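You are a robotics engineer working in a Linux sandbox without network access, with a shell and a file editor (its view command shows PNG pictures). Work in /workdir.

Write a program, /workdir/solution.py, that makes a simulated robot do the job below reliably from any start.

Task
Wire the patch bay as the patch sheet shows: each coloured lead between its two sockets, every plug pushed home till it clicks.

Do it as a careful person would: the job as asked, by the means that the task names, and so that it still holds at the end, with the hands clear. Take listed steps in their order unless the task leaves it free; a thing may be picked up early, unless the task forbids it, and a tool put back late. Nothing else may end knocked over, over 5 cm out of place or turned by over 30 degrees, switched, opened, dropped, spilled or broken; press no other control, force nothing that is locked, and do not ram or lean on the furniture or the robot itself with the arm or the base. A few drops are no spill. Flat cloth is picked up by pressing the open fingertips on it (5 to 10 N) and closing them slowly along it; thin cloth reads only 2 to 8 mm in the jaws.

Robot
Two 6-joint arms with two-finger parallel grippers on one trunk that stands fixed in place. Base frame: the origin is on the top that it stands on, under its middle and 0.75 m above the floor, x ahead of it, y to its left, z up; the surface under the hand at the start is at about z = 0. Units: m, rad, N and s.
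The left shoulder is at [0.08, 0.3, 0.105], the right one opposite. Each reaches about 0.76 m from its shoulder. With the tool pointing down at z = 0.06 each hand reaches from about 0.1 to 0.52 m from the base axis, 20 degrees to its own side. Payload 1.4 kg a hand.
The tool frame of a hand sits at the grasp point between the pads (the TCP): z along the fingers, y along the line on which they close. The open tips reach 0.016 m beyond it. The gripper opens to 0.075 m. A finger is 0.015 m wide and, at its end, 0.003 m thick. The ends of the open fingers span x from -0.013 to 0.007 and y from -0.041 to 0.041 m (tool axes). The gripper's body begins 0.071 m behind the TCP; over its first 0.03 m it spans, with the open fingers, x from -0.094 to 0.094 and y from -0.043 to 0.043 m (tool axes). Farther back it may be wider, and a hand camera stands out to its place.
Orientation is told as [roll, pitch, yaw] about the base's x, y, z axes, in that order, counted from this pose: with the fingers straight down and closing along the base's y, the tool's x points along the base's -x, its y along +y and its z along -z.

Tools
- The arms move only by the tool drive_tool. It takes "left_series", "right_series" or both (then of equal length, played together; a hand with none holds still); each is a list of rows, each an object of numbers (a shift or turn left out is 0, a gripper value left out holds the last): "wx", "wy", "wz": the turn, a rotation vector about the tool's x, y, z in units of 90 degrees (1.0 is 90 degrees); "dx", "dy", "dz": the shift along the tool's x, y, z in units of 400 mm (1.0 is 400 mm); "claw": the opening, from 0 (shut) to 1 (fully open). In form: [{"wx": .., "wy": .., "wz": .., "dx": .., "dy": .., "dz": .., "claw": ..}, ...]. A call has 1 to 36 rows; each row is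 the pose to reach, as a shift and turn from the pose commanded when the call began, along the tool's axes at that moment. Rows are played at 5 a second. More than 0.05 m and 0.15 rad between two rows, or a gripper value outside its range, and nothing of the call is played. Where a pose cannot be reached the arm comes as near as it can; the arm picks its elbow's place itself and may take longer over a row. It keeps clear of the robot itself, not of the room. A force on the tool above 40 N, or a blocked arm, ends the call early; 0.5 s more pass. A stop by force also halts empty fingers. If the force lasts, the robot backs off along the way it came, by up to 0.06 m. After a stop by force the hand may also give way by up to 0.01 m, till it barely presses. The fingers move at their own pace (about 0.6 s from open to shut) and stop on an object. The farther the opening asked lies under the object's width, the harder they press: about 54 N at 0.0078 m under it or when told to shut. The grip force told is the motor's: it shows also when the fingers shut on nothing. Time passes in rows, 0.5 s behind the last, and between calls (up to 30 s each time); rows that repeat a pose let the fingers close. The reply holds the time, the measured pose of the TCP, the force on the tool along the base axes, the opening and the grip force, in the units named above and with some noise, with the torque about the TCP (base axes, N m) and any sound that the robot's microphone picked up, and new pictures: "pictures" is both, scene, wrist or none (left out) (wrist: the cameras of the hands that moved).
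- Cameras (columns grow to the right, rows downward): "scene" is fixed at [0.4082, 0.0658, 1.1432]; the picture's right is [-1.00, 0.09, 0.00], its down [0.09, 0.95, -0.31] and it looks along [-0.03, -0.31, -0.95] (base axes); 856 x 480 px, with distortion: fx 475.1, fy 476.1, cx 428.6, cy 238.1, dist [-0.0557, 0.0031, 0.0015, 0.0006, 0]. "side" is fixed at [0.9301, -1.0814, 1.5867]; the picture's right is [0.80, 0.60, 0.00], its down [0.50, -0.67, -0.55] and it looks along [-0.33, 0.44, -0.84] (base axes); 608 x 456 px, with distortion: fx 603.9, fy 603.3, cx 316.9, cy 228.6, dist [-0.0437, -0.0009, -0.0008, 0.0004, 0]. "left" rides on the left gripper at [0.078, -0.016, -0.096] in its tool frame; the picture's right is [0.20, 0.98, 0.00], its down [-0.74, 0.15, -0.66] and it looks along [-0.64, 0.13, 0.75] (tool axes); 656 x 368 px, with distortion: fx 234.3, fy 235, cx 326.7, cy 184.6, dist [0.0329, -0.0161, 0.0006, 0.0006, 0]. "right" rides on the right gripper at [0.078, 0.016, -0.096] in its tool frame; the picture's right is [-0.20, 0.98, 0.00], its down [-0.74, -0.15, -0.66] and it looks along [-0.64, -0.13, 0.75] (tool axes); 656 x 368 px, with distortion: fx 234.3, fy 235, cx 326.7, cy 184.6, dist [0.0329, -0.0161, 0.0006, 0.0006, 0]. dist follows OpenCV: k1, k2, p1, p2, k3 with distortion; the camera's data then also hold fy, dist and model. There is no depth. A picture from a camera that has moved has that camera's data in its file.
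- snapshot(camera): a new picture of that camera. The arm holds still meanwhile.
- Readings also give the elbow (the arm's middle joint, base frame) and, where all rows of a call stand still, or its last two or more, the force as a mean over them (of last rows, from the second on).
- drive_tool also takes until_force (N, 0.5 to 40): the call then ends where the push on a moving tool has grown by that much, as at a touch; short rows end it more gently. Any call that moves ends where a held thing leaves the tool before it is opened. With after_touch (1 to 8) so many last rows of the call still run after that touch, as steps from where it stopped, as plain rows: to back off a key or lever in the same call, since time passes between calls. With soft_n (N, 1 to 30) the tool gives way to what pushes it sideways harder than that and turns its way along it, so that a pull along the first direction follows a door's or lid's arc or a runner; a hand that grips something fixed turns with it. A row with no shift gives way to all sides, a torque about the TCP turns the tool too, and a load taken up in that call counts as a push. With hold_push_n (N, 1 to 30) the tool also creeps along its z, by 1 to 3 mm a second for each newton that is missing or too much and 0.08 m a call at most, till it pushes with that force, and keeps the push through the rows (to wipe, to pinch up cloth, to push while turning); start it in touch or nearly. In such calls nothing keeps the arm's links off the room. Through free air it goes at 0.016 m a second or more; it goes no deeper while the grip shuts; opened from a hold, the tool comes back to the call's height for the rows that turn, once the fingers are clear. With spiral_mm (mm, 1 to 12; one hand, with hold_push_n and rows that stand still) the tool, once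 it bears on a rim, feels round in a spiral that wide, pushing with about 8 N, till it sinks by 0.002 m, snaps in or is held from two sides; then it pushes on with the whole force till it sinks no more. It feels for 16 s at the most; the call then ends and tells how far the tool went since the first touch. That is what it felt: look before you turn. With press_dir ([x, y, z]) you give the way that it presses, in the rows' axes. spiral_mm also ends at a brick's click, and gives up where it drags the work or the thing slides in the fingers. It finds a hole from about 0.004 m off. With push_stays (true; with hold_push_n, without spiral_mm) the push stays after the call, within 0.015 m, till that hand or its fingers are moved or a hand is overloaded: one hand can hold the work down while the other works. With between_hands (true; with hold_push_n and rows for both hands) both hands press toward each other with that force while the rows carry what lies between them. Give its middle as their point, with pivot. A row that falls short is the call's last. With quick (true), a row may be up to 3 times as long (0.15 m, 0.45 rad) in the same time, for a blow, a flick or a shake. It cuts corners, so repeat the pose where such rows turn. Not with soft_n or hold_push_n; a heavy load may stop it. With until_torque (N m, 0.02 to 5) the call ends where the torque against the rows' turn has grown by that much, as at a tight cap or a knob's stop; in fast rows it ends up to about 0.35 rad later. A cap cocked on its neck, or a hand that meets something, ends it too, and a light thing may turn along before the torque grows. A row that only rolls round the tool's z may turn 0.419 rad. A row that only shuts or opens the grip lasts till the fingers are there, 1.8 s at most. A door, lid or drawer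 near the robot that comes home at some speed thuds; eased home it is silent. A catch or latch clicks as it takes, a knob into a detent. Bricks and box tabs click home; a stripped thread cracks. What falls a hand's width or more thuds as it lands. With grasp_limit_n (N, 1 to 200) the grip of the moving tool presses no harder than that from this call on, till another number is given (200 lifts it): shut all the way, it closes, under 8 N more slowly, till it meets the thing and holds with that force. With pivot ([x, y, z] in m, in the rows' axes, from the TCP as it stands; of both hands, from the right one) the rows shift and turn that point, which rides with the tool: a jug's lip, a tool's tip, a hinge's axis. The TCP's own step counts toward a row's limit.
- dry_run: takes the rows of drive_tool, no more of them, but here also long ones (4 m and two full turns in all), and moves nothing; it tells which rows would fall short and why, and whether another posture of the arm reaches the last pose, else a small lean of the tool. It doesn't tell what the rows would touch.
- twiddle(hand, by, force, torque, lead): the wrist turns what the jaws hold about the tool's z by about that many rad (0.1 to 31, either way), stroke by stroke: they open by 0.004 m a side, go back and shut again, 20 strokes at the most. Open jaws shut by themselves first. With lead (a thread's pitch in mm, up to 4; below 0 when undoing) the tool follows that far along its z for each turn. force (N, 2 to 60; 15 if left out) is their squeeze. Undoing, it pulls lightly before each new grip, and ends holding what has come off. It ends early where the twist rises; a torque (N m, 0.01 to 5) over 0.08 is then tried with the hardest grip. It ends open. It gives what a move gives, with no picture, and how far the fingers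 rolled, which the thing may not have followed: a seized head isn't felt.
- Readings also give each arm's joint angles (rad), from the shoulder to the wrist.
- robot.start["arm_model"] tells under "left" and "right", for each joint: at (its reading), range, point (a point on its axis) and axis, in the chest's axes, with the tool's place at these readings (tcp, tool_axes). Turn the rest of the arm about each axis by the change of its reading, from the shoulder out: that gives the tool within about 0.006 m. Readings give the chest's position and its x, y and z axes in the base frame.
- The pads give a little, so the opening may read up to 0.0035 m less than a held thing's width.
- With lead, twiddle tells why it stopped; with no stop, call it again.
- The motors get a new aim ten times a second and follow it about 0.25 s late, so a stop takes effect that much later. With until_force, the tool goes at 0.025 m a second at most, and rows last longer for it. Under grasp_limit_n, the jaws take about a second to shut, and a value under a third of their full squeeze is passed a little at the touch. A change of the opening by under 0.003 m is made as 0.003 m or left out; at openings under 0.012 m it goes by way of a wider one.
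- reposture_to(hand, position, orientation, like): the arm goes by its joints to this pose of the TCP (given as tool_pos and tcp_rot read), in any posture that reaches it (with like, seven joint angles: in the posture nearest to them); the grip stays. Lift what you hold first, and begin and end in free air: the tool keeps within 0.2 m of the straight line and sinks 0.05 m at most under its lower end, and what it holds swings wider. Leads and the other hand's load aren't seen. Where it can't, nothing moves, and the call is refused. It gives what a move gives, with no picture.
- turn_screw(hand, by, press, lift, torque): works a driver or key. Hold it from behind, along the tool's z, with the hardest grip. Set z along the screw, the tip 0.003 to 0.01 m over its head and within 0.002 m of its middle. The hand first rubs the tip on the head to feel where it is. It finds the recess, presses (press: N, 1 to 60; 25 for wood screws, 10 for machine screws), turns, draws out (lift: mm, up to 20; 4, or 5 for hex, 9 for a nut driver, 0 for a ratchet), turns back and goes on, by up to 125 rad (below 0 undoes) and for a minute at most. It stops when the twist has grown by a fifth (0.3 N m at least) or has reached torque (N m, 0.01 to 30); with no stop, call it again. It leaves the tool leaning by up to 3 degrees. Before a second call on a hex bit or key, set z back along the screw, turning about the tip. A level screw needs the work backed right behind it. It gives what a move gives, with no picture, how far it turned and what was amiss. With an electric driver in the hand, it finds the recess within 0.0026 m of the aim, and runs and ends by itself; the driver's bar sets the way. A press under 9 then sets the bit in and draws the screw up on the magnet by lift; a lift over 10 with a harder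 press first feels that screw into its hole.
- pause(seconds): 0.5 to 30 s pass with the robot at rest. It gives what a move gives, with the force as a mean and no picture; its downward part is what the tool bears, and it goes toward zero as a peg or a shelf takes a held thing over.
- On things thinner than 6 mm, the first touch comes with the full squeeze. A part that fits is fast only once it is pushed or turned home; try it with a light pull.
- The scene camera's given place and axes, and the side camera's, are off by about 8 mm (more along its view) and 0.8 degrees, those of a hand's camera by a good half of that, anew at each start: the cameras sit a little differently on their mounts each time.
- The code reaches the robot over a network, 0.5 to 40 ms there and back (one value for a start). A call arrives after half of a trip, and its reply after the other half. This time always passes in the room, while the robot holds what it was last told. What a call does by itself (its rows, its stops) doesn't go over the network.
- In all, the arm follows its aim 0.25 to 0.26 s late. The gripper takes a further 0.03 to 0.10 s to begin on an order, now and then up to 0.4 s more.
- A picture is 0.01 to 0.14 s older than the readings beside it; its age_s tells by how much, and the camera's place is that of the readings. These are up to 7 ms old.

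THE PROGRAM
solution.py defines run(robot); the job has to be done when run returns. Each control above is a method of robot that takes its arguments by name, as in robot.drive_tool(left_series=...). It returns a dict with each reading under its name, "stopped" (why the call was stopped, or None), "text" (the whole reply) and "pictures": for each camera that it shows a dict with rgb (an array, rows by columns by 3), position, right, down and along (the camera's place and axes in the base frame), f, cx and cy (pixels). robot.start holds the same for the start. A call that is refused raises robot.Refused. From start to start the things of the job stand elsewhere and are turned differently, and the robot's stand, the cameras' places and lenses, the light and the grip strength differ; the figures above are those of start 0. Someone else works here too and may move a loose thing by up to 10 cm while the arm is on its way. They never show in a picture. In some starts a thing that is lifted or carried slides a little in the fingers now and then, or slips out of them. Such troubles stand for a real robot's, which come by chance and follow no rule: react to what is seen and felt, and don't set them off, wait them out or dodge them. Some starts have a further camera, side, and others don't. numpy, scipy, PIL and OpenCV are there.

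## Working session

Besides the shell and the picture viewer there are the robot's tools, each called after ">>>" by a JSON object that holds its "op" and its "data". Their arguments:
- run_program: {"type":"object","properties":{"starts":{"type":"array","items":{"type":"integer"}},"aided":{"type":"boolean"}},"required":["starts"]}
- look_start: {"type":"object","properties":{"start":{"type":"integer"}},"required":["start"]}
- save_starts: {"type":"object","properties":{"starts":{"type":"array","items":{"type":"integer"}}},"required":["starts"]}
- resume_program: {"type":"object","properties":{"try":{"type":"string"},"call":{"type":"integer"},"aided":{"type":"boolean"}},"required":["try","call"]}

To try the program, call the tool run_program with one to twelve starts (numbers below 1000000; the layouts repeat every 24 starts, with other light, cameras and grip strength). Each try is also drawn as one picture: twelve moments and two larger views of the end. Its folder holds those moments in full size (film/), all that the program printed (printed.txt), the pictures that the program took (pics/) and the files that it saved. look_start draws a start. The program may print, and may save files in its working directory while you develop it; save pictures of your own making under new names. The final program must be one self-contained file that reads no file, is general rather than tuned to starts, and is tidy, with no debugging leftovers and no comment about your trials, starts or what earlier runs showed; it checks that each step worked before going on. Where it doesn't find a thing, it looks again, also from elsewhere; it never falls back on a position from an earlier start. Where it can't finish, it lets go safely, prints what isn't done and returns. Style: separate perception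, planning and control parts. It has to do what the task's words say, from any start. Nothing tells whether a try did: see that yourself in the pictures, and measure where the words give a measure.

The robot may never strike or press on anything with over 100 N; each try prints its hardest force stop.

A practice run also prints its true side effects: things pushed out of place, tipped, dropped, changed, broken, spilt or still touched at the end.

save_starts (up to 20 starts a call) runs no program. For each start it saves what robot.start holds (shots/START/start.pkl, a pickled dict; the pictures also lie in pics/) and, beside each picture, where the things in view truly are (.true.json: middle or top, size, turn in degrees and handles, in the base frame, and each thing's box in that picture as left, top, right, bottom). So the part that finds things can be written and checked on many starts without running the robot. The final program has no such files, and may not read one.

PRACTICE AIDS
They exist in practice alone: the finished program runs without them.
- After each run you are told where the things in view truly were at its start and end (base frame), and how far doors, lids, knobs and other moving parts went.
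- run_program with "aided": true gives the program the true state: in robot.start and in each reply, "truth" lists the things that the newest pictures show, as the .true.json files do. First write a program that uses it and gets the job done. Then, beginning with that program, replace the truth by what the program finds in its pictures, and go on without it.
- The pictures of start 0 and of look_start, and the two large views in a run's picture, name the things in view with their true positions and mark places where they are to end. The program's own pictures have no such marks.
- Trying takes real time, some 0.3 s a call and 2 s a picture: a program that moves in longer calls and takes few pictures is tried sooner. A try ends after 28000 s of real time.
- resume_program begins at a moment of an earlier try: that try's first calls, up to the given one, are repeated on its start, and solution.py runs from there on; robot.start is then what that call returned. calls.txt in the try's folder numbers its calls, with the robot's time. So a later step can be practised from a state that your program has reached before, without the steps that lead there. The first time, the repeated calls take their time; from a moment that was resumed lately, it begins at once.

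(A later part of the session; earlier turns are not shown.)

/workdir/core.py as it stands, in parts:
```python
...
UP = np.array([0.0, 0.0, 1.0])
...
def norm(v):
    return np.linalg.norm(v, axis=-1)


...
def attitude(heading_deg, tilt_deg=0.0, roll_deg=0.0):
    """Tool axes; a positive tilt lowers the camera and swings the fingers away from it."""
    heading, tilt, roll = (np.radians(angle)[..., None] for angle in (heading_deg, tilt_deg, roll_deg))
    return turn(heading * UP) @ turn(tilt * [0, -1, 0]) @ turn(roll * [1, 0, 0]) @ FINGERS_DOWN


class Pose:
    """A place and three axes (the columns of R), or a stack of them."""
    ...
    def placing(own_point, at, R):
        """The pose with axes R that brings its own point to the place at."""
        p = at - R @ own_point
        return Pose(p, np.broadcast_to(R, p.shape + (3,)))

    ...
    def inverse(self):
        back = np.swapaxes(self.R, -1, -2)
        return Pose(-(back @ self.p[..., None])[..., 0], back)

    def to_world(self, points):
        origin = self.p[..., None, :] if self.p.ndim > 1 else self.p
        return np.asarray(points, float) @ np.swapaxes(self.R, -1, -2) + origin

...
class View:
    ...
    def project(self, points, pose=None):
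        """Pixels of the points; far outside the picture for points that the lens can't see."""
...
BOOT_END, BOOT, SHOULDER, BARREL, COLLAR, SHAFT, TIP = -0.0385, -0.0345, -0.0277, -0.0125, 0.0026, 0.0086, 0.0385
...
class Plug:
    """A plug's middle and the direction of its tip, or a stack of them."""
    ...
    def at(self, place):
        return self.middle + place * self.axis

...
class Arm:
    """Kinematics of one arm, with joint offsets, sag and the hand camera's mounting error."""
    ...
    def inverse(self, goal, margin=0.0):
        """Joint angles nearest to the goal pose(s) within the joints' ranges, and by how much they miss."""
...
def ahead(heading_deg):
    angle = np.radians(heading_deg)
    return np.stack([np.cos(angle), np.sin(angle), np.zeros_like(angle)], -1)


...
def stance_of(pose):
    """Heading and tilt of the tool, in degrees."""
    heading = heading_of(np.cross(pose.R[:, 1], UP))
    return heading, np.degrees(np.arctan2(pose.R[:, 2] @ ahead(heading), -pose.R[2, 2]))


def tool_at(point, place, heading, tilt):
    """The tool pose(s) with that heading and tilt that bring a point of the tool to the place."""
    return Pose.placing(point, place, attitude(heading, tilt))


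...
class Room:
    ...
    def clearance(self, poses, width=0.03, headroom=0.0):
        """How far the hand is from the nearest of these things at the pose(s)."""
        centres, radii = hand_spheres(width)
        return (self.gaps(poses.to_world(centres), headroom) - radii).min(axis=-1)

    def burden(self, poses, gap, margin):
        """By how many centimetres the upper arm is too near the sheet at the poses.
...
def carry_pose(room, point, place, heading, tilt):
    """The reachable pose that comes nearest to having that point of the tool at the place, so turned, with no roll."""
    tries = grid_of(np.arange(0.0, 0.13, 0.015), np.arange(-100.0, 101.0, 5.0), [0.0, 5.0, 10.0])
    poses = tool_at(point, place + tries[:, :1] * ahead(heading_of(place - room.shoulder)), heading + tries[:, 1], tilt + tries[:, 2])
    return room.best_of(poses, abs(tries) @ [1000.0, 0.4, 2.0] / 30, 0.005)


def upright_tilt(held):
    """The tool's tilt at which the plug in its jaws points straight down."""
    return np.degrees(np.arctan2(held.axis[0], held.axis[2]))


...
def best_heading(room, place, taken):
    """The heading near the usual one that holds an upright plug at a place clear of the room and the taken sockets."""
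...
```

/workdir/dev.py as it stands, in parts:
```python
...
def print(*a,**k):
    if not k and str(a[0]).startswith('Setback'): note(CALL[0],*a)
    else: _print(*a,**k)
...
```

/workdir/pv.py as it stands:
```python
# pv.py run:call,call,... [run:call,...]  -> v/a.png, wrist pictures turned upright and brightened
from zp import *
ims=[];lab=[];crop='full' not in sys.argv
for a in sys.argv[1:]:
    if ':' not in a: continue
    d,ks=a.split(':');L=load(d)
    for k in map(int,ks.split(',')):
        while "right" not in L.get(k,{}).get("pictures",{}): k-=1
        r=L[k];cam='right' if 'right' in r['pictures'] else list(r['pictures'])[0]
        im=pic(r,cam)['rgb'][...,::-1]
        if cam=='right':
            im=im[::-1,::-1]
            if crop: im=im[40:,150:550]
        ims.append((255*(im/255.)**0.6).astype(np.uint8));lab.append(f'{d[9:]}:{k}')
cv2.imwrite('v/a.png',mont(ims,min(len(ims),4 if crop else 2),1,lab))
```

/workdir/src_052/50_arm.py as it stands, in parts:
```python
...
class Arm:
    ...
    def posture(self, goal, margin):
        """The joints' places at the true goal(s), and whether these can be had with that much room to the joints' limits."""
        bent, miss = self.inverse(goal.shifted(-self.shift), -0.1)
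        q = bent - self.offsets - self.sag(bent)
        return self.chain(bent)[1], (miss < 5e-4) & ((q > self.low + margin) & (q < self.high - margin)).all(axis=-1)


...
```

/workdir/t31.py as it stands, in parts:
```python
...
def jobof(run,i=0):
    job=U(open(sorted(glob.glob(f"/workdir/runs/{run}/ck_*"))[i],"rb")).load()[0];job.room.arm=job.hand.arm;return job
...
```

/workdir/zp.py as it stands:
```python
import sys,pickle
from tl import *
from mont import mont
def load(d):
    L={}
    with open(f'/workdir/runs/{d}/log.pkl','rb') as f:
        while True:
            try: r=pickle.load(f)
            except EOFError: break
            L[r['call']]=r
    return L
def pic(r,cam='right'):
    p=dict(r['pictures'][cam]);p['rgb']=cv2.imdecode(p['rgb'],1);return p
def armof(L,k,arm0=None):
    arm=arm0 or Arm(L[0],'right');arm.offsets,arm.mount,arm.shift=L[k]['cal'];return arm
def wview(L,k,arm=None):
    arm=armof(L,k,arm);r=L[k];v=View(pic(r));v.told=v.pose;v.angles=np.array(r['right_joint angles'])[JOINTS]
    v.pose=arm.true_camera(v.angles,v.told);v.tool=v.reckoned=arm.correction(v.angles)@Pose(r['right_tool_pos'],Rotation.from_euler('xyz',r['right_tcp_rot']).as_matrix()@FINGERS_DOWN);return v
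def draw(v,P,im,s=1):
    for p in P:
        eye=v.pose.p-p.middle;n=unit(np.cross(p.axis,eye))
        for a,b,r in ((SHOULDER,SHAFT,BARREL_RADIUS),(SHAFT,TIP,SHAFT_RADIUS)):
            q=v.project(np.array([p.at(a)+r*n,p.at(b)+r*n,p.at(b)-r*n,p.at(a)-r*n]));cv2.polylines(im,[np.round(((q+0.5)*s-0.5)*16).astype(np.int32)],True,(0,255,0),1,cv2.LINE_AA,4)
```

```bash
cd /workdir && cat > t69.py <<'E'
from t31 import *
job=jobof('052_start3005');room=job.room;arm=job.hand.arm
for tilt in (52,57):
  held=Plug([0.0101,0,0.0207],[np.sin(np.radians(tilt)),0,np.cos(np.radians(tilt))])
  for n in range(5):
    h=best_heading(room,room.holes[n],[k for i in range(n) for k in (i,i+7)]);spot=room.holes[n+7];axes=ahead(h+np.array([0,90]))
    for ap in ([0.009,0.041],[0.012,0.054]):
        place=spot-np.array(ap)@axes;o=[]
        for z in (0.175,0.15,0.125,0.11,0.095,0.08,0.06):
            p=carry_pose(room,held.tip,place+z*UP,h,upright_tilt(held));o.append('%.0f/%.0f'%stance_of(p)+'(%.0f)'%(1e3*norm(p.to_world(held.tip)-place-z*UP)))
        print(tilt,n,h,(place[:2]*1e3).round(),*o)
E
python3 t69.py
```

```text
52 0 -44.0 [ 272. -377.] -44/52(0) -39/52(0) -39/52(0) -39/52(0) -39/52(0) -39/52(0) -39/52(0)
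52 0 -44.0 [ 261. -385.] -44/52(0) -44/52(0) -44/52(0) -44/52(0) -44/52(0) -44/52(0) -44/52(0)
52 1 -44.0 [ 273. -334.] -14/52(0) -14/52(0) -14/52(0) -14/52(0) -14/52(0) -69/52(0) -69/52(0)
52 1 -44.0 [ 262. -342.] -19/52(0) -19/52(0) -19/52(0) -19/52(0) -19/52(0) -19/52(0) -69/52(0)
52 2 -44.0 [ 273. -291.] 6/52(0) 6/52(0) 6/52(0) 6/52(0) 6/52(0) 6/52(0) -59/52(0)
52 2 -44.0 [ 262. -299.] 1/52(0) 1/52(0) 1/52(0) 1/52(0) 1/52(0) 1/52(0) -59/52(0)
52 3 -44.0 [ 274. -248.] 31/52(0) 31/52(0) -39/52(15) -39/52(0) -44/52(15) -44/52(0) -49/52(0)
52 3 -44.0 [ 263. -256.] 26/52(0) 26/52(0) 26/52(0) 26/52(0) 26/52(0) 26/52(0) -49/52(15)
52 4 -44.0 [ 275. -205.] -19/52(0) -24/52(0) -29/52(15) -34/52(15) -34/52(0) -34/52(0) -39/52(0)
52 4 -44.0 [ 264. -213.] 51/52(0) 51/52(0) -29/52(15) -34/52(30) -34/52(15) -39/52(15) -39/52(0)
57 0 -44.0 [ 272. -377.] -34/57(0) -34/57(0) -34/57(0) -34/57(0) -34/57(0) -34/57(0) -34/57(0)
57 0 -44.0 [ 261. -385.] -39/57(0) -39/57(0) -39/57(0) -39/57(0) -39/57(0) -39/57(0) -39/57(0)
57 1 -44.0 [ 273. -334.] -14/57(0) -14/57(0) -14/57(0) -14/57(0) -14/57(0) -14/57(0) -69/57(0)
57 1 -44.0 [ 262. -342.] -19/57(0) -19/57(0) -19/57(0) -19/57(0) -19/57(0) -19/57(0) -69/57(0)
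57 2 -44.0 [ 273. -291.] 6/57(0) 6/57(0) 6/57(0) 6/57(0) 6/57(0) 6/57(0) -59/57(15)
57 2 -44.0 [ 262. -299.] 1/57(0) 1/57(0) 1/57(0) 1/57(0) 1/57(0) 1/57(0) -59/57(15)
57 3 -44.0 [ 274. -248.] 26/57(0) 26/57(0) 26/57(0) 26/57(0) 26/57(0) -44/57(15) -44/57(0)
57 3 -44.0 [ 263. -256.] 21/57(0) 21/57(0) 21/57(0) 21/57(0) 21/57(0) 21/57(0) -44/57(15)
57 4 -44.0 [ 275. -205.] -24/57(30) -29/57(30) -29/57(15) -29/57(0) -34/57(15) -34/57(0) -34/57(0)
57 4 -44.0 [ 264. -213.] 46/57(0) 46/57(0) 46/57(0) 46/57(0) -34/57(30) -34/57(15) -34/57(0)
```

```bash
cd /workdir && sed -n 1,125p src/50_arm.py; cat > t70.py <<'E'
from t31 import *
job=jobof('052_start3005');room=job.room;arm=job.hand.arm
held=Plug([0.0101,0,0.0207],[np.sin(np.radians(55)),0,np.cos(np.radians(55))])
H=np.arange(-110,61,5.)
for n in range(5):
    h=-44;spot=room.holes[n+7];axes=ahead(h+np.array([0,90]));place=spot-np.array([0.01,0.045])@axes
    print(n,place.round(3),'  headings -110..60')
    for z in (0.175,0.125,0.095,0.08,0.06,0.035,0.015):
        s=''
        for tilt in (35,45,55,65):
            P=tool_at(held.tip,place+z*UP,H,float(tilt));c=room.clearance(P);j,r=arm.posture(P,0.03);b=room.burden(P,0.005,0.03)
            s+=''.join('c' if c[i]<0.005 else 'j' if not r[i] else 'b' if b[i]>0.5 else ('|' if H[i]==-45 else '.') for i in range(len(H)))+'  '
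        print('%3.0f'%(z*1e3),s)
E
python3 t70.py
```

```text
# =============================================================================
# Arm model: kinematics, and what the joint readings are off by
# =============================================================================

JOINTS = [0, 1, 3, 4, 5, 6]


class Arm:
    """Kinematics of one arm, with joint offsets, sag and the hand camera's mounting error."""

    LINK_MASSES = (1.0, 1.0, 0.5, 0.9)
    SAG_PER_NM = np.radians([0.0, 0.14, 0.11, 0.4, 0.5, 0.0])
    SLACK = np.radians([0.0, -0.85, 0.15, 0.0, 0.0, 0.0])
    GIVE_PER_NM = 1 / np.array([80.0, 80.0, 80.0, 9.3, 9.5, 10.0])

    def __init__(self, start, side):
        model = start["arm_model"][side]
        chest = Pose(start["chest position"], np.transpose(start["chest axes"]))
        self.rest = np.array(model["at"])[JOINTS]
        self.low, self.high = np.array(model["range"])[JOINTS].T
        self.points = chest.to_world(np.array(model["point"])[JOINTS])
        self.axes = unit(np.array(model["axis"])[JOINTS]) @ chest.R.T
        u, _, vt = np.linalg.svd(np.transpose(model["tool_axes"]))
        self.tool = chest @ Pose(model["tcp"], u @ vt)
        self.ahead, _ = self.inverse(Pose(self.points[0] * [1, 1, 0] + [0.27, 0.0, 0.12], FINGERS_DOWN))
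        self.adjust(np.zeros(15))

    def adjust(self, errors):
        """Take the joints' offsets, the camera's mounting error, and the error of the tool's place right ahead."""
        self.offsets, self.mount = self.SLACK + errors[:6], errors[6:12]
        bent = self.ahead + self.offsets + self.sag(self.ahead)
        self.shift = errors[12:15] + self.forward(self.ahead).p - self.forward(bent).p

    def chain(self, q):
        """Tool pose, joint points and joint axes at the angles q (which may be stacked)."""
        link = Pose(np.zeros(q.shape[:-1] + (3,)), np.broadcast_to(np.eye(3), q.shape[:-1] + (3, 3)))
        turns = turn(self.axes * (q - self.rest)[..., None])
        points, axes = [], []
        for i, point in enumerate(self.points):
            points.append(link.p + link.R @ point)
            axes.append(link.R @ self.axes[i])
            link = link @ Pose(point - turns[..., i, :, :] @ point, turns[..., i, :, :])
        return link @ self.tool, np.stack(points, -2), np.stack(axes, -2)

    def forward(self, q):
        return self.chain(q)[0]

    def inverse(self, goal, margin=0.0):
        """Joint angles nearest to the goal pose(s) within the joints' ranges, and by how much they miss."""
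        away = goal.p - self.points[0]
        q = np.zeros(goal.p.shape[:-1] + (6,)) + [0.0, 0.5, 1.3, 1.1, np.pi / 2, 0.0]
        q[..., 0] = np.arctan2(away[..., 1], away[..., 0]) * self.axes[0, 2]
        low, high = self.low + margin, self.high - margin
        for _ in range(25):
            tool, points, axes = self.chain(q)
            miss = np.concatenate([goal.p - tool.p, 0.1 * rotvec_of(goal.R @ np.swapaxes(tool.R, -1, -2))], -1)
            effect = np.concatenate([np.cross(axes, tool.p[..., None, :] - points), 0.1 * axes], -1)
            pull = (effect @ miss[..., None])[..., 0]
            effect = effect * ~(((q <= low) & (pull < 0)) | ((q >= high) & (pull > 0)))[..., None]
            step = np.linalg.solve(effect @ np.swapaxes(effect, -1, -2) + 1e-4 * np.eye(6), effect @ miss[..., None])[..., 0]
            q = np.clip(q + step / np.maximum(1, 2.5 * np.abs(step).max(axis=-1, keepdims=True)), low, high)
            if np.abs(step).max() < 1e-4:
                break
        return q, norm(miss)

    def sag(self, q):
        """How far the weight of the links bends each joint."""
        tool, points, axes = self.chain(q)
        joint = np.moveaxis(points, -2, 0)
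        centres = ((joint[1] + joint[2]) / 2, (joint[2] + joint[3]) / 2, joint[4], joint[5] + 0.03 * tool.R[..., 2])
        torque = 0.0
        for centre, mass, carriers in zip(centres, self.LINK_MASSES, (2, 3, 4, 6)):
            moment = np.cross(centre[..., None, :] - points, -9.8 * mass * UP)
            torque = torque + np.sum(axes * moment, axis=-1) * (np.arange(6) < carriers)
        return torque * self.SAG_PER_NM

    def correction(self, q):
        """The motion that takes the hand from where it is read to where it truly is."""
        return self.forward(q + self.offsets + self.sag(q)).shifted(self.shift) @ self.forward(q).inverse()

    def true_camera(self, q, told):
        return self.correction(q) @ told @ Pose(self.mount[:3], turn(self.mount[3:]))

    def reading_for(self, goal):
        """The pose(s) to command for the true goal, or for the nearest that the joints allow."""
        q, _ = self.inverse(goal.shifted(-self.shift))
        q = q - self.offsets - self.sag(q)
        cramped = ((q < self.low + 0.02) | (q > self.high - 0.02)).any(axis=-1)
        if cramped.any():
            q = np.where(cramped[..., None], self.inverse(self.forward(q), 0.02)[0], q)
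        return self.forward(q)

    def braced(self, goal, point, force):
        """What to aim at so that the soft joints hold the goal while a point of the tool exerts the force."""
        q, _ = self.inverse(goal)
        tool, points, axes = self.chain(q)
        torque = np.sum(axes * np.cross(tool.to_world(point) - points, force), axis=-1)
        return self.forward(q + torque * self.GIVE_PER_NM)

    def posture(self, goal, margin):
        """The joints' places at the true goal(s), and whether these can be had with that much room to the joints' limits."""
        bent, miss = self.inverse(goal.shifted(-self.shift), -0.1)
        q = bent - self.offsets - self.sag(bent)
        return self.chain(bent)[1], (miss < 5e-4) & ((q > self.low + margin) & (q < self.high - margin)).all(axis=-1)


class Calibration:
    """Fits the arm's errors and the bay's pose to all sightings of the sockets so far."""

    SPREAD = np.concatenate([np.radians([0.6, 0.4, 0.4, 2.4, 2.0, 2.2]), [0.003, 0.003, 0.007], [0.008] * 3,
                             [0.002] * 3, [0.03, 0.03, 0.05]])

    def __init__(self, arm, bay):
        self.arm, self.first_guess, self.bay = arm, bay, bay
        self.values = np.zeros(len(self.SPREAD))
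        self.sightings = []

    def add(self, view, numbers, pixels):
        self.lens = view
        self.sightings.append((view.angles, view.told, numbers, pixels))

    def fit(self):
        """Gives the typical error, in pixels, of each sighting."""
        angles, told, numbers, pixels = zip(*self.sightings)
        angles, told = np.array(angles), Pose.stack(told)
0 [ 0.269 -0.38   0.045]   headings -110..60
175 jjjjjjjjjj...|............jjjjjjjjj  jjjjjjjjj....|............jjjjjjjjj  jjjjjjjjj....|............jjjjjjjjj  jjjjjjjjjjjbbbb..........jjjjjjjjjj  
125 jjjjjj.......|................jjjjj  jjjjjjj......|...............jjjjjj  jjjjjjjj..bb.|..............jjjjjjj  jjjjjjjjjbbbbbb...........jjjjjjjjj  
 95 jjjj.........|..................jjj  jjjjj........|................jjjjj  jjjjjjj..bbb.|...............jjjjjj  jjjjjjjjjbbbbbb.ccccccc....jjjjjjjj  
 80 jjj..........|...................jj  jjjj.........|.................jjjj  jjjjjj...bbb.|...............jjjjjj  jjjjjjjj.bbbbbb.ccccccc....jjjjjjjj  
 60 j............|....................j  jjj..........|..................jjj  jjjjj....bbb.|..ccccccc.......jjjjj  jjjjjjj..bbbbbb.ccccccc.....jjjjjjj  
 35 .............|.....................  jj...........|....cccc..........bbj  jjjj.....bb..|..ccccccc.......bjjjj  jjjjjjj..bbbbbb.cccccccccc...jjjjjj  
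 15 .............|.....................  j............|....cccc..........bbb  jjjj.....bb..|..ccccccc.......bbjjj  jjjjjjj..bbbbbccccccccccccccbjjjjjj  
1 [ 0.269 -0.337  0.045]   headings -110..60
175 jjjjjjjjjjjj.|..............jjjjjjj  jjjjjjjjjjjj.|..............jjjjjjj  jjjjjjjjjjjjjbbbb...........jjjjjjj  jjjjjjjjjjjjjjbbbbb.......jjjjjjjjj  
125 jjjjjjjjj....|.................jjjj  jjjjjjjjj....b.................jjjj  jjjjjjjjjjjbbbbbbb...........jjjjjj  jjjjjjjjjjjjjbbbbbb........jjjjjjjj  
 95 jjjjjj.......|....................j  jjjjjjjj...bbbb.................jjj  jjjjjjjjjjbbbbbbbb............jjjjj  jjjjjjjjjjjjbbbbbccccccccc..jjjjjjj  
 80 jjjjj........|.....................  jjjjjjj....bbbb..................jj  jjjjjjjjj.bbbbbbbb.............jjjj  jjjjjjjjjjjjbbbbbccccccccc...jjjjjj  
 60 jjjj.........|.....................  jjjjjj.....bbbb...................j  jjjjjjjj..bbbbbbbccccccccc......jjj  jjjjjjjjjjjbbbbbbccccccccc...jjjjjj  
 35 jj...........|.....................  jjjj......bbbb....ccccccc..........  jjjjjjj..bbbbbbbbccccccccc.......jj  jjjjjjjjjjbbbbbbbcccccccccc...jjjjj  
 15 j............|.......cc............  jjj.......bbbb....ccccccc..........  jjjjjj...bbbbbbbbccccccccc.......bj  jjjjjjjjjj.bbbbcccccccccccccc..jjjj  
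2 [ 0.27  -0.294  0.045]   headings -110..60
175 jjjjjjjjjjjjjjj...............jjjjj  jjjjjjjjjjjjjjjbbbbbb.........jjjjj  jjjjjjjjjjjjjjjbbbbbbb........jjjjj  jjjjjjjjjjjjjjjjjbbbbb......jjjjjjj  
125 jjjjjjjjjjj..|....................j  jjjjjjjjjjjj.bbbbbbbb............jj  jjjjjjjjjjjjjjbbbbbbbb.........jjjj  jjjjjjjjjjjjjjjjbbbbbb.......jjjjjj  
 95 jjjjjjjjj....|.....................  jjjjjjjjjjj.bbbbbbbbb.............j  jjjjjjjjjjjjjbbbbbbbbb...........jj  jjjjjjjjjjjjjjjbbbbcccccccccc.jjjjj  
 80 jjjjjjjj.....|.....................  jjjjjjjjjj.bbbbbbbbbb..............  jjjjjjjjjjjjbbbbbbbbbb...........jj  jjjjjjjjjjjjjjbbbbbcccccccccc..jjjj  
 60 jjjjjjj......|.bbb.................  jjjjjjjjj..bbbbbbbbbb..............  jjjjjjjjjjjbbbbbbbbbccccccccc.....j  jjjjjjjjjjjjjjbbbbbcccccccccc..jjjj  
 35 jjjjj........|bbbbb................  jjjjjjj....bbbbbbbbbcccccccc.......  jjjjjjjjjj.bbbbbbbbbccccccccc......  jjjjjjjjjjjjjbbbbbbcccccccccc...jjj  
 15 jjj..........bbbbbb...cccc.........  jjjjjj.....bbbbbbbbbcccccccc.......  jjjjjjjjj..bbbbbbbbbccccccccc......  jjjjjjjjjjjj.bbbbbcccccccccccc...jj  
3 [ 0.271 -0.251  0.045]   headings -110..60
175 jjjjjjjjjjjjjjjjj................jj  jjjjjjjjjjjjjjjjjbbbbbbbbb.......jj  jjjjjjjjjjjjjjjjjbbbbbbbbb.......jj  jjjjjjjjjjjjjjjjjjjbbbbbb......jjjj  
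125 jjjjjjjjjjjjj|....bbbbbbb..........  jjjjjjjjjjjjjjbbbbbbbbbbbbb........  jjjjjjjjjjjjjjjjbbbbbbbbbb........j  jjjjjjjjjjjjjjjjjjbbbbbbbb......jjj  
 95 jjjjjjjjjjj..|..bbbbbbbbbbb........  jjjjjjjjjjjjjbbbbbbbbbbbbb.........  jjjjjjjjjjjjjjjbbbbbbbbbbb.........  jjjjjjjjjjjjjjjjjbbbbbccccccccc..jj  
 80 jjjjjjjjjj...|.bbbbbbbbbbbbb.......  jjjjjjjjjjjj.bbbbbbbbbbbbb.........  jjjjjjjjjjjjjjbbbbbbbbbbbb.........  jjjjjjjjjjjjjjjjbbbbbbccccccccc...j  
 60 jjjjjjjjj....|bbbbbbbbbbbbbb.......  jjjjjjjjjjj..bbbbbbbbbbbbbb........  jjjjjjjjjjjjj|bbbbbbbbcccccccc.....  jjjjjjjjjjjjjjjjbbbbbbccccccccc...j  
 35 jjjjjjj......|bbbbbbbbbbbbbbb......  jjjjjjjjj....bbbbbbbbbbccccccc.....  jjjjjjjjjjjj.|bbbbbbbbcccccccc.....  jjjjjjjjjjjjjjjbbbbbbbccccccccc....  
 15 jjjjj........|bbbbbbbbbbbbbbb......  jjjjjjjj.....bbbbbbbbbbccccccc.....  jjjjjjjjjjj..|bbbbbbbbcccccccc.....  jjjjjjjjjjjjjj.bbbbbccccccccccc....  
4 [ 0.271 -0.208  0.045]   headings -110..60
175 jjjjjjjjjjjjjjjjjjj................  jjjjjjjjjjjjjjjjjj.bbbbbbbbbbbb....  jjjjjjjjjjjjjjjjjjjbbbbbbbbbbb.....  jjjjjjjjjjjjjjjjjjjjbbbbbbbbb......  
125 jjjjjjjjjjjjjjj.....bbbbbbbbbb.....  jjjjjjjjjjjjjjjj.bbbbbbbbbbbbbbb...  jjjjjjjjjjjjjjjjjbbbbbbbbbbbbb.....  jjjjjjjjjjjjjjjjjjjbbbbbbbbbb......  
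 95 jjjjjjjjjjjjj|....bbbbbbbbbbbbbb...  jjjjjjjjjjjjjj..bbbbbbbbbbbbbbbbb..  jjjjjjjjjjjjjjjjbbbbbbbbbbbbbb.....  jjjjjjjjjjjjjjjjjjbbbbbbbccccccc...  
 80 jjjjjjjjjjjj.|...bbbbbbbbbbbbbbbb..  jjjjjjjjjjjjjj..bbbbbbbbbbbbbbbbb..  jjjjjjjjjjjjjjj.bbbbbbbbbbbbbb.....  jjjjjjjjjjjjjjjjjbbbbbbbbccccccc...  
 60 jjjjjjjjjjj..|...bbbbbbbbbbbbbbbb..  jjjjjjjjjjjjj|..bbbbbbbbbbbbbbbbb..  jjjjjjjjjjjjjjj.bbbbbbbbbbccccc....  jjjjjjjjjjjjjjjjjbbbbbbbbccccccc...  
 35 jjjjjjjjj....|..bbbbbbbbbbbbbbbbbb.  jjjjjjjjjjj..|.bbbbbbbbbbbbbbbbbbb.  jjjjjjjjjjjjj|..bbbbbbbbbbccccc....  jjjjjjjjjjjjjjjj.bbbbbbbbccccccc...  
 15 jjjjjjjj.....|..bbbbbbbbbbbbbbbbbb.  jjjjjjjjjj...|.bbbbbbbbbbbbbbbbbbb.  jjjjjjjjjjjjj|..bbbbbbbbbbccccc....  jjjjjjjjjjjjjjjj.bbbbbbbcccccccc...  
```

```bash
cd /workdir && cat > t71.py <<'E'
from t31 import *
import re,glob
for d in sorted(glob.glob('/workdir/runs/052_*'))[:12]:
    run=d.split('/')[-1]
    if '3010' in run: continue
    L=load(run);out=[];tag='';arm=None
    for l in open(d+'/trace.txt'):
        m=re.match(r'(\d+) (\S+) t=\d+ p=\[\S+ \S+ (\d+)\]',l)
        if m: k,tag,z=int(m[1]),m[2],int(m[3])
        if 'standing_plugs' in l and tag.endswith('land'):
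            T=re.findall(r'\[(-?\d+) (-?\d+) (-?\d+)\]/(\d+)',l.split('T:')[-1]);last=min(T,key=lambda t:int(t[2])) if T else None
        if '< find_standing' in l and tag.endswith('land') and z>122:
            m=re.search(r'P\(\[(.*?)\] \[(.*?)\] (\S+)\)',l)
            if not m: out.append('-');continue
            p=Plug(np.array(m[1].split(),float)/1e3,np.array(m[2].split(),float));arm=arm or Arm(L[0],'right');v=wview(L,k,arm)
            out.append(f'r{v.project(p.tip)[1]:.0f}:{p.lean:.0f}/{last[3]}')
        if '< land' in l: out.append('|')
    print(run[9:],' '.join(out)[:420])
v=wview(L,k,arm);cam=v.tool.inverse()@v.pose
held=Plug([0.0101,0,0.0207],[np.sin(np.radians(55)),0,np.cos(np.radians(55))])
for h,nod in ((0.035,0),(0.02,0),(0.012,0),(0.035,10),(0.02,8),(0.025,12)):
    T=tool_at(held.tip,np.array([0,0,h]),0.,55.);T=Pose.placing(held.at(BOOT),T.to_world(held.at(BOOT)),attitude(0.,55.-nod));v.pose=T@cam
    A=np.arange(-0.06,0.06,0.001)
    print(h,nod,[round(A[(v.project(np.column_stack([A,A*0+s,A*0]))[:,1]>4).argmax()]*1e3) for s in (0.03,0.045,0.06,-0.045)])
E
timeout 550 python3 t71.py
```

```text
3001 r-43:10/10 | r-35:16/11 r-17:16/17 r-16:21/22 r-32:16/12 r-18:18/18 r-31:11/12 | r-16:14/14 | r-24:4/4 r-5:2/2 r-43:4/26 r-42:1/27 r-46:13/21 r-18:4/2 | r-44:17/13 r-37:17/15 r-23:27/29 r-33:19/15 r-49:9/9 |
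3003 r-9:13/13 r-18:10/9 | r17:11/15 r17:19/11 r9:17/22 r0:7/11 r14:12/17 r15:13/18 - - | r13:14/20 r-2:8/11 | r15:13/14 r2:10/10 | r-6:15/14 r3:25/26 r-10:14/14 r6:27/28 r-10:14/15 r-8:20/21 r-15:14/10 | r17:27/28 r4:18/19 r-2:12/13 r-3:17/19 r-16:9/10 |
3005 r-28:14/13 r-26:12/12 r-21:16/16 r-1:29/29 r-42:13/15 r-33:15/15 | r6:14/14 r-8:13/14 | r-19:12/21 r5:34/42 - r-5:19/19 r-18:15/29 r-16:16/30 r-18:16/28 - | r-18:15/29 r-39:29/31 - r-5:19/20 r-53:44/44 r13:32/34 - - | r33:52/51 r59:34/36 r28:55/55 r52:38/36 r40:49/47 r39:46/44 r41:41/40 r28:52/48 | r15:48/48 - r18:66/65 r8:61/62 r28:46/47 r19:66/65 r40:49/46 r25:34/30 | r29:61/61 r58:73/72 r58:72/73 r57:73/73 - r23:5
3006 r-28:15/15 r-32:15/13 r-21:15/14 r-40:10/10 | r-13:12/12 r-29:9/9 | r-8:15/14 r-19:12/12 | r-49:17/14 r-53:10/10 | r-26:13/13 r-10:24/24 r-22:18/18 r-34:16/16 |
3007 r-18:20/19 r-13:14/14 r-33:14/12 | r-6:13/12 r-19:10/10 r-28:8/8 | r-17:14/13 r-5:16/17 r-17:11/11 | r-20:74/5 r59:69/6 r20:68/5 r20:67/6 r18:67/6 r19:68/6 r20:68/6 r-11:66/7 | r15:70/1 r47:70/6 r37:68/7 r15:64/8 r16:67/6 r14:55/7 r-9:63/7 r36:70/7 | - r49:74/5 - r26:69/4 r18:73/5 r18:64/5 - r21:66/5 | - r23:66/5 r19:65/5 r19:70/5 r21:66/5 - - r19:64/11 r21:83/10 r-28:33/1 r-28:48/2 r-36:46/2 r-3:49/3 | r2:58/21 r43:
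3009 r-12:11/10 | r-1:11/11 r-17:11/11 | r-22:17/20 r-9:16/16 r6:18/19 r-11:10/12 | r-17:9/9 r-14:20/21 r-10:16/16 r-17:14/10 | r-23:14/14 r-34:9/8 |
3011 r-44:18/13 r-43:17/11 - | r-51:17/12 r-44:16/14 r-35:14/15 r-47:14/11 | r4:10/14 r-13:9/12 | r-19:37/2 r19:68/15 r14:63/15 r18:65/16 - r16:63/16 r19:65/16 r-12:14/18 | r-42:16/13 r-50:11/9 |
3012 r-3:13/13 r-12:10/8 | r-3:12/12 r-13:11/11 | r-3:9/10 | r12:18/19 r-2:12/13 r-9:9/10 | r4:11/14 r2:10/12 r-1:12/15 r10:15/17 r-10:10/10 |
3019 r5:16/19 r-10:7/9 | r-26:14/15 r-39:18/15 r-45:10/10 | r38:17/17 r34:12/12 r27:16/18 r15:12/11 | r-6:21/21 r-40:15/14 r-34:18/18 r-44:10/11 r-35:15/17 r-30:14/19 r-49:19/18 | r14:24/25 r-10:21/22 r-0:22/22 r-18:9/9 | r-43:10/10 |
3022 - r25:23/18 r23:18/18 | r-5:18/19 r-34:15/10 r-19:16/16 r-31:12/13 | r-13:13/11 | r22:14/13 r9:13/13 | r-15:13/13 r-25:18/20 r-6:19/20 r-23:15/14 r-32:10/11 |
3023 r20:13/13 r19:16/16 r22:12/13 r4:9/9 | r10:12/12 r-6:11/10 | r24:10/14 r13:9/12 | r-8:14/14 r-6:14/13 r-21:12/11 | r6:13/15 r4:14/17 r-8:8/9 |Traceback (most recent call last):
  File "/workdir/t71.py", line 19, in <module>
    v=wview(L,k,arm);cam=v.tool.inverse()@v.pose
  File "/workdir/zp.py", line 17, in wview
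    arm=armof(L,k,arm);r=L[k];v=View(pic(r));v.told=v.pose;v.angles=np.array(r['right_joint angles'])[JOINTS]
                                     ~~~^^^
  File "/workdir/zp.py", line 13, in pic
    p=dict(r['pictures'][cam]);p['rgb']=cv2.imdecode(p['rgb'],1);return p
           ~~~~~~~~~~~~~^^^^^
KeyError: 'right'
```

```bash
cd /workdir && grep -n "CHECKPOINT" runs/052_start3011/trace.txt | head -6; awk '/CHECKPOINT 3 /,/CHECKPOINT 4 /' runs/052_start3011/trace.txt | grep -E "land t|standing_pl|hanging" | sed 's/err \[[^]]*\] tip \[[^]]*\] [0-9]*deg;*//g; s/standing_plugs/sp/; s/  */ /g; s/e=.*//' | cut -c1-150 | head -50; awk '/CHECKPOINT 3 /,/CHECKPOINT 4 /' runs/052_start3007/trace.txt | grep -E "land t|standing_pl|hanging" | sed 's/err \[[^]]*\] tip \[[^]]*\] [0-9]*deg;*//g; s/standing_plugs/sp/; s/  */ /g; s/e=.*//' | cut -c1-150 | head -24; grep -n "BAY_HALF *=\|BAY_HALF," src/*.py | head -3
```

```text
16:CHECKPOINT 0 call 11
140:CHECKPOINT 1 call 72
247:CHECKPOINT 2 call 127
361:CHECKPOINT 3 call 189
534:CHECKPOINT 4 call 266
648:CHECKPOINT 5 call 325
 hanging 1 T:[276 -64 370]/1 [288 -14 269]/12 [88 53 85]
199 set_in.land t=344 p=[275 -248 273] -29/58/0 
200 set_in.land t=347 p=[275 -248 134] -43/58/-1 
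 sp white [317 -199 75]/37 0.81 [297 -274 76]/40 0.67 T:[273 -247 119]/1 [344 -213 53]/2
 sp white [287 -238 56]/78 0.89 [280 -226 64]/61 0.79 T:[273 -247 119]/1 [344 -213 53]/2
201 set_in.land t=349 p=[272 -266 110] -44/58/-0 
 sp white [279 -261 79]/33 0.64 [324 -207 82]/22 0.62 T:[271 -266 95]/2 [344 -214 54]/7
 sp white [253 -208 66]/59 0.86 [340 -212 71]/49 0.86 T:[271 -266 95]/2 [344 -214 54]/7
202 set_in.land t=353 p=[311 -237 271] -33/58/-1 
203 set_in.land t=356 p=[312 -236 133] -44/57/-0 
 sp white [263 -211 79]/26 0.76 [285 -206 77]/36 0.70 T:[309 -235 119]/2 [355 -211 37]/15
 sp white [252 -249 62]/68 0.86 [304 -227 61]/68 0.77 T:[309 -235 119]/2 [355 -211 37]/15
204 set_in.land t=358 p=[273 -266 110] -44/57/-0 
 sp white [280 -262 80]/27 0.60 [352 -229 84]/11 0.58 T:[272 -267 95]/2 [347 -221 38]/5
 sp white [279 -212 61]/69 0.84 [260 -213 63]/63 0.72 T:[272 -267 95]/2 [347 -221 38]/5
205 set_in.land t=362 p=[311 -232 271] -33/58/-1 
206 set_in.land t=365 p=[311 -232 134] -44/57/-0 
 sp white [260 -205 80]/27 0.69 [283 -203 77]/34 0.61 T:[309 -231 119]/2 [359 -208 37]/15
 sp white [251 -238 65]/63 0.86 [287 -221 65]/59 0.79 T:[309 -231 119]/2 [359 -208 37]/15
207 set_in.land t=368 p=[274 -265 109] -44/57/0 
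 sp white [283 -265 78]/29 0.65 [289 -285 82]/18 0.64 T:[272 -266 94]/2 [349 -217 38]/8
 sp white [253 -208 66]/59 0.84 [244 -225 60]/70 0.71 T:[272 -266 94]/2 [349 -217 38]/8
208 set_in.land t=372 p=[323 -235 272] -39/58/-0 
209 set_in.land t=375 p=[322 -235 134] -44/58/-0 
 sp white [267 -217 78]/34 0.70 [289 -206 78]/32 0.68 T:[320 -234 120]/1 [368 -210 37]/16
 sp white [255 -250 63]/65 0.89 [276 -230 71]/52 0.71 T:[320 -234 120]/1 [368 -210 37]/16
210 set_in.land t=378 p=[272 -265 110] -44/58/-0 
 sp white [280 -263 79]/32 0.66 [344 -225 82]/19 0.55 T:[271 -266 95]/1 [347 -222 39]/3
 sp white [260 -211 63]/62 0.76 [261 -207 64]/62 0.76 T:[271 -266 95]/1 [347 -222 39]/3
211 set_in.land t=381 p=[312 -221 271] -34/58/-0 
212 set_in.land t=384 p=[310 -220 134] -43/58/-0 
 sp white [285 -192 78]/33 0.70 [356 -272 71]/48 0.68 T:[308 -219 119]/2 [355 -196 37]/16
 sp white [246 -230 63]/63 0.76 [221 -244 61]/70 0.74 T:[308 -219 119]/2 [355 -196 37]/16
213 set_in.land t=387 p=[273 -265 110] -44/58/0 
 sp white [284 -265 78]/32 0.65 T:[271 -265 95]/2 [347 -210 38]/13
 sp white [250 -207 66]/59 0.85 [237 -222 62]/67 0.72 T:[271 -265 95]/2 [347 -210 38]/13
214 set_in.land t=391 p=[321 -232 270] -33/58/-1 
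215 set_in.land t=394 p=[320 -231 133] -44/58/-0 
 sp white [285 -199 78]/31 0.74 [266 -208 78]/29 0.70 T:[317 -231 118]/2 [363 -206 37]/16
 sp white [250 -240 64]/64 0.85 [291 -219 66]/59 0.74 T:[317 -231 118]/2 [363 -206 37]/16
216 set_in.land t=397 p=[273 -266 109] -44/58/-0 
 sp white [281 -264 78]/36 0.63 [346 -225 83]/16 0.59 T:[271 -267 94]/2 [351 -217 38]/10
 sp white [253 -208 66]/59 0.80 [271 -208 62]/65 0.80 T:[271 -267 94]/2 [351 -217 38]/10
217 set_in.land t=400 p=[324 -237 271] -38/58/-1 
218 set_in.land t=403 p=[323 -237 133] -43/58/-0 
 sp white [268 -218 77]/35 0.72 [289 -208 78]/36 0.68 T:[321 -236 118]/1 [368 -213 37]/16
 sp white [253 -252 62]/64 0.89 [274 -238 65]/64 0.79 T:[321 -236 118]/1 [368 -213 37]/16
219 set_in.land t=406 p=[272 -265 109] -44/58/-0 
 sp white [280 -263 79]/35 0.66 [292 -274 80]/30 0.48 T:[271 -266 94]/1 [347 -226 39]/0
 sp white [243 -215 64]/61 0.79 [263 -220 61]/70 0.75 T:[271 -266 94]/1 [347 -226 39]/0
 hanging 1 T:[175 -152 367]/7 [157 -118 408]/68 [1 8 19]
242 set_in.land t=436 p=[272 -249 267] -23/57/-0 
243 set_in.land t=438 p=[272 -249 129] -43/57/-0 
 sp white [299 -283 76]/36 0.70 [288 -269 77]/35 0.63 T:[272 -247 120]/5 [302 -225 162]/69
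 sp white [300 -216 58]/74 0.83 [276 -217 67]/58 0.77 T:[272 -247 120]/5 [302 -225 162]/69
244 set_in.land t=440 p=[270 -268 103] -44/57/0 
 sp white [355 -240 81]/24 0.86 [356 -261 82]/25 0.84 T:[269 -267 94]/5 [300 -244 136]/69
 sp white [366 -248 82]/24 0.88 [356 -261 82]/25 0.84 T:[269 -267 94]/5 [300 -244 136]/69
245 set_in.land t=444 p=[235 -215 269] -13/59/5 
246 set_in.land t=448 p=[236 -222 127] -43/55/3 
 sp white [272 -256 79]/29 0.61 [267 -252 84]/8 0.59 T:[236 -220 117]/6 [265 -197 160]/71
 sp white [280 -214 60]/69 0.90 [296 -187 54]/78 0.89 T:[236 -220 117]/6 [265 -197 160]/71
247 set_in.land t=450 p=[269 -267 103] -44/58/-0 
 sp white [360 -243 79]/26 0.88 [356 -258 79]/31 0.86 T:[269 -265 94]/4 [299 -242 136]/70
 sp white [359 -242 79]/26 0.89 [360 -261 80]/23 0.85 T:[269 -265 94]/4 [299 -242 136]/70
248 set_in.land t=455 p=[218 -231 258] 23/59/2 
249 set_in.land t=460 p=[231 -230 123] -41/57/3 
 sp white [255 -260 80]/23 0.65 [273 -279 81]/23 0.61 T:[231 -227 114]/5 [258 -202 157]/71
 sp white [267 -172 61]/67 0.92 [249 -178 65]/63 0.84 T:[231 -227 114]/5 [258 -202 157]/71
250 set_in.land t=463 p=[268 -266 104] -44/61/-0 
 sp white [355 -244 76]/38 0.86 [282 -233 84]/11 0.76 T:[269 -265 95]/1 [296 -240 136]/70
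 sp white [380 -271 77]/41 0.89 [347 -197 74]/39 0.88 T:[269 -265 95]/1 [296 -240 136]/70
251 set_in.land t=468 p=[216 -232 256] 23/57/2 
252 set_in.land t=474 p=[231 -230 123] -42/56/3 
src/20_bay.py:6:BAY_HALF = np.array([0.050, 0.1335])
src/55_room.py:73:        bay = box_gaps(np.concatenate([abs(own[..., :2]) - BAY_HALF, own[..., 2:] - headroom], -1))
```

```bash
cd /workdir && python3 pv.py 052_start3011:198,200,203,204 052_start3007:241,243,244 052_start3005:144
```

```text
(no output)
```

View /workdir/v/a.png

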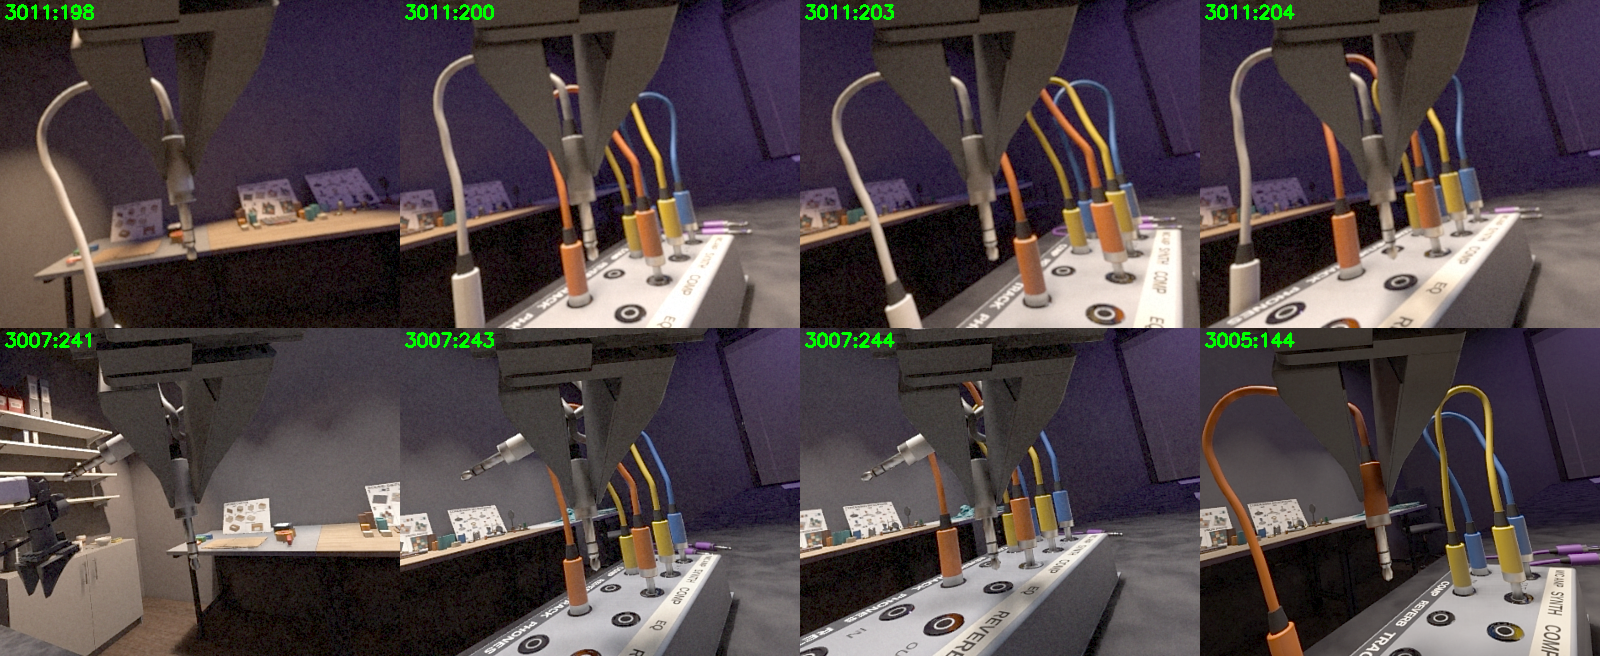

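```bash
cd /workdir && cat > t72.py <<'E'
import re,glob,sys
import numpy as np
SP={'bl':6,'ye':7,'or':9,'wh':10,'pu':11}
BES={'bl':1,'ye':2,'or':3,'wh':4,'pu':5}
for d in sorted(glob.glob('/workdir/runs/05[12]_*')):
    out=[];tag='';n=0
    for l in open(d+'/trace.txt'):
        m=re.match(r'(\d+) (\S+) t=\d+ p=\[(\S+) (\S+) (\d+)\] (\S+?)/',l)
        if m:
            k,tag,z=int(m[1]),m[2],int(m[5])
            if z>240: top=m[6]
        m=re.search(r'hanging (-?1) T:\[(\S+) (\S+) (\S+)\]/(\d+) \[(\S+) (\S+) (\S+)\]/(\d+) \[(\S+) (\S+) (\S+)\]',l)
        if m:
            a=[int(x) for x in m.groups()];x,y,zz=a[9:12];t=np.radians(56);hang=f'd{abs(a[3]-a[7])} a{-x*np.cos(t)+zz*np.sin(t):.0f} s{y}';n=0
        if 'standing_plugs' in l and tag.endswith('land'):
            T=re.findall(r'\[(-?\d+) (-?\d+) (-?\d+)\]/(\d+)',l.split('T:')[-1]);last=[int(x) for x in min(T,key=lambda t:int(t[2]))] if T else None;col=l.split()[1][:2]
        if '< find_standing' in l and tag.endswith('land') and z>122:
            n+=1;m=re.search(r'P\(\[(.*?)\] \[(.*?)\] (\S+)\)',l)
            if n==1: out.append(f'{col} {hang} h{top} [{last[0]-309} {last[1]+398-43*BES[col]} {last[2]}]/{last[3]} {m[3] if m else None}')
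    print(d[-8:],' | '.join(out))
E
python3 t72.py
```

```text
Traceback (most recent call last):
  File "/workdir/t72.py", line 19, in <module>
    if n==1: out.append(f'{col} {hang} h{top} [{last[0]-309} {last[1]+398-43*BES[col]} {last[2]}]/{last[3]} {m[3] if m else None}')
                                 ^^^^
NameError: name 'hang' is not defined. Did you mean: 'range'?
```

```bash
cd /workdir && sed -i "s/out=\[\];tag='';n=0/out=[];tag='';n=9;hang=''/; s/{m\[3\] if m else None}/{m[3] if m else None}/" t72.py && python3 t72.py; grep -h "hanging" runs/051_start43/trace.txt runs/052_start3001/trace.txt | head -3; sed -n 1,12p src/30_plugs.py; sed -n 74,146p src/30_plugs.py
```

```text
tart2419 
tart3002 
tart3015 
tart3019 
tart3022 
_start43 
tart3001 
tart3003 
tart3005 
tart3006 
tart3007 
tart3009 
tart3010 
tart3011 
tart3012 
tart3019 
tart3022 
tart3023 
     hanging 1  T:[247 48 369]/2 [255 108 244]/8 [96 45 120]
     hanging 1  T:[353 -527 370]/1 [381 -485 277]/12 [78 41 90]
     hanging 1  T:[278 -44 369]/1 [275 11 273]/9 [94 64 72]
# =============================================================================
# Perception: plugs
# =============================================================================

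# Places along a plug, counted from its middle toward its tip, and its radii.
BOOT_END, BOOT, SHOULDER, BARREL, COLLAR, SHAFT, TIP = -0.0385, -0.0345, -0.0277, -0.0125, 0.0026, 0.0086, 0.0385
RINGS = (0.0231, 0.0291)
BARREL_RADIUS, SHAFT_RADIUS = 0.0072, 0.0032
PLUG_SPACING = 0.048

# Hue as an angle in the plane (log red/green, log green/blue), its spread, and the least chroma.
HUES = {"yellow": (80, 20, 0.5), "orange": (47, 17, 0.7), "purple": (-56, 25, 0.3), "blue": (-132, 25, 0.3), "white": None}
def probe_table():
    """Groups of points on a plug as a camera sees it.

    A point is (along, aside, toward the camera) in metres, then (along, aside) in steps of about a pixel.
    """
    def front(place, radius, angle, step=0):
        return place, radius * np.sin(angle), radius * np.cos(angle), step, 0

    def flanks(places, radius):
        return [[(place, side * radius, 0, 0, side * step) for place in places for side in (-1, 1)] for step in (-1, 1)]

    def across(place, radius, angles):
        return [[front(place, radius, angle, step) for angle in angles] for step in (-1, 1)]

    barrel = np.linspace(SHOULDER + 0.004, COLLAR - 0.003, 4)
    return {
        "skin": [[front(place, BARREL_RADIUS, angle) for place in barrel] for angle in (-0.6, 0, 0.6)],
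        "barrel flanks": flanks(barrel, BARREL_RADIUS),
        "collar flanks": flanks([(COLLAR + SHAFT) / 2], BARREL_RADIUS),
        "shaft flanks": flanks([0.014, 0.020, 0.0263], SHAFT_RADIUS),
        "boot flanks": flanks([-0.033], 0.004),
        "shoulder": across(SHOULDER, BARREL_RADIUS, (-0.4, 0, 0.4)),
        "collar": across(COLLAR, BARREL_RADIUS, (-0.6, 0, 0.6)),
        "collar end": across(SHAFT, BARREL_RADIUS, (-0.9, 0.9)),
        "boot": [[front(-0.034, 0.004, angle) for angle in (-0.3, 0.3)]],
        "cable": [[front(place, 0.0025, 0) for place in (-0.043, -0.049)]],
        "rings": [[front(place + shift, SHAFT_RADIUS, angle) for place in RINGS for angle in (-0.4, 0.4)]
                  for shift in (-0.0024, 0, 0.0024)],
        "beside": [[(place, side * 0.011, 0, 0, side) for place in barrel[1:3] for side in (-1, 1)]],
    }


PROBES = {name: np.array(points, float) for name, points in probe_table().items()}


def plug_evidence(view, colour, plugs, blur=0.0, shaft=1.0):
    """From about 0 to 1 for each of the plugs: how well the view shows it. A blur forgives that much error."""
    eye = view.pose.p - plugs.middle
    aside = unit(np.cross(plugs.axis, eye))
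    axes = np.stack([plugs.axis, aside, np.cross(aside, plugs.axis)], 1)
    pixel = norm(eye) / view.focal[0]
    step = np.maximum(pixel, blur)
    table = np.concatenate([points.reshape(-1, 5) for points in PROBES.values()])
    own = table[:, :3] + step[:, None, None] * np.pad(table[:, 3:], ((0, 0), (0, 1)))
    values = view.sample(channels_of(view, colour), plugs.middle[:, None] + own @ axes)
    ends = np.cumsum([points[..., 0].size for points in PROBES.values()])[:-1]
    seen = {name: part.reshape((len(step),) + points.shape[:2] + (4,))
            for (name, points), part in zip(PROBES.items(), np.split(values, ends, axis=1))}

    def soft(x, scale=0.35):
        return x / (abs(x) + scale)

    def edge(name):
        jump = seen[name][:, 0] - seen[name][:, 1]
        return soft(norm(jump[..., :3] * [1, 0.7, 0.7])).mean(axis=1)

    def mean(name, channel):
        return seen[name][..., channel].mean(axis=(1, 2))

    skin, rings = seen["skin"], seen["rings"][..., 0]
    tint = mean("skin", 3)
    rough = soft(norm(np.diff(skin[..., :3], axis=2)), 0.6).mean(axis=(1, 2))
    shoulder = soft(np.diff(seen["shoulder"][..., 0], axis=1)).mean(axis=(1, 2))
    boot = soft(skin[:, 1, :, 0].mean(axis=1) - mean("boot", 0))
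    ring = soft(np.minimum(rings[:, 0], rings[:, 2]) - rings[:, 1], 0.2).mean(axis=1)
    score = (2.5 * edge("barrel flanks") + 0.7 * edge("collar flanks") + 0.4 * edge("boot flanks") + shoulder + 0.7 * boot
             + edge("collar") + 0.6 * edge("collar end") - 2.0 * rough + 2.0 * tint + 0.5 * mean("cable", 3)
             + shaft * (1.2 * edge("shaft flanks") + 1.5 * ring * ramp(step, 0.0016, 0.0008)))
    if HUES.get(colour):
        score -= 0.7 * mean("beside", 3) + 0.7 * seen["collar"][:, 1, :, 3].mean(axis=1)
    inside = (skin[..., 0] > 0).all(axis=(1, 2))
    return inside * score * (0.4 + 0.6 * ramp(tint, 0.0, 0.4)) / (6.0 + 1.2 * shaft)
```

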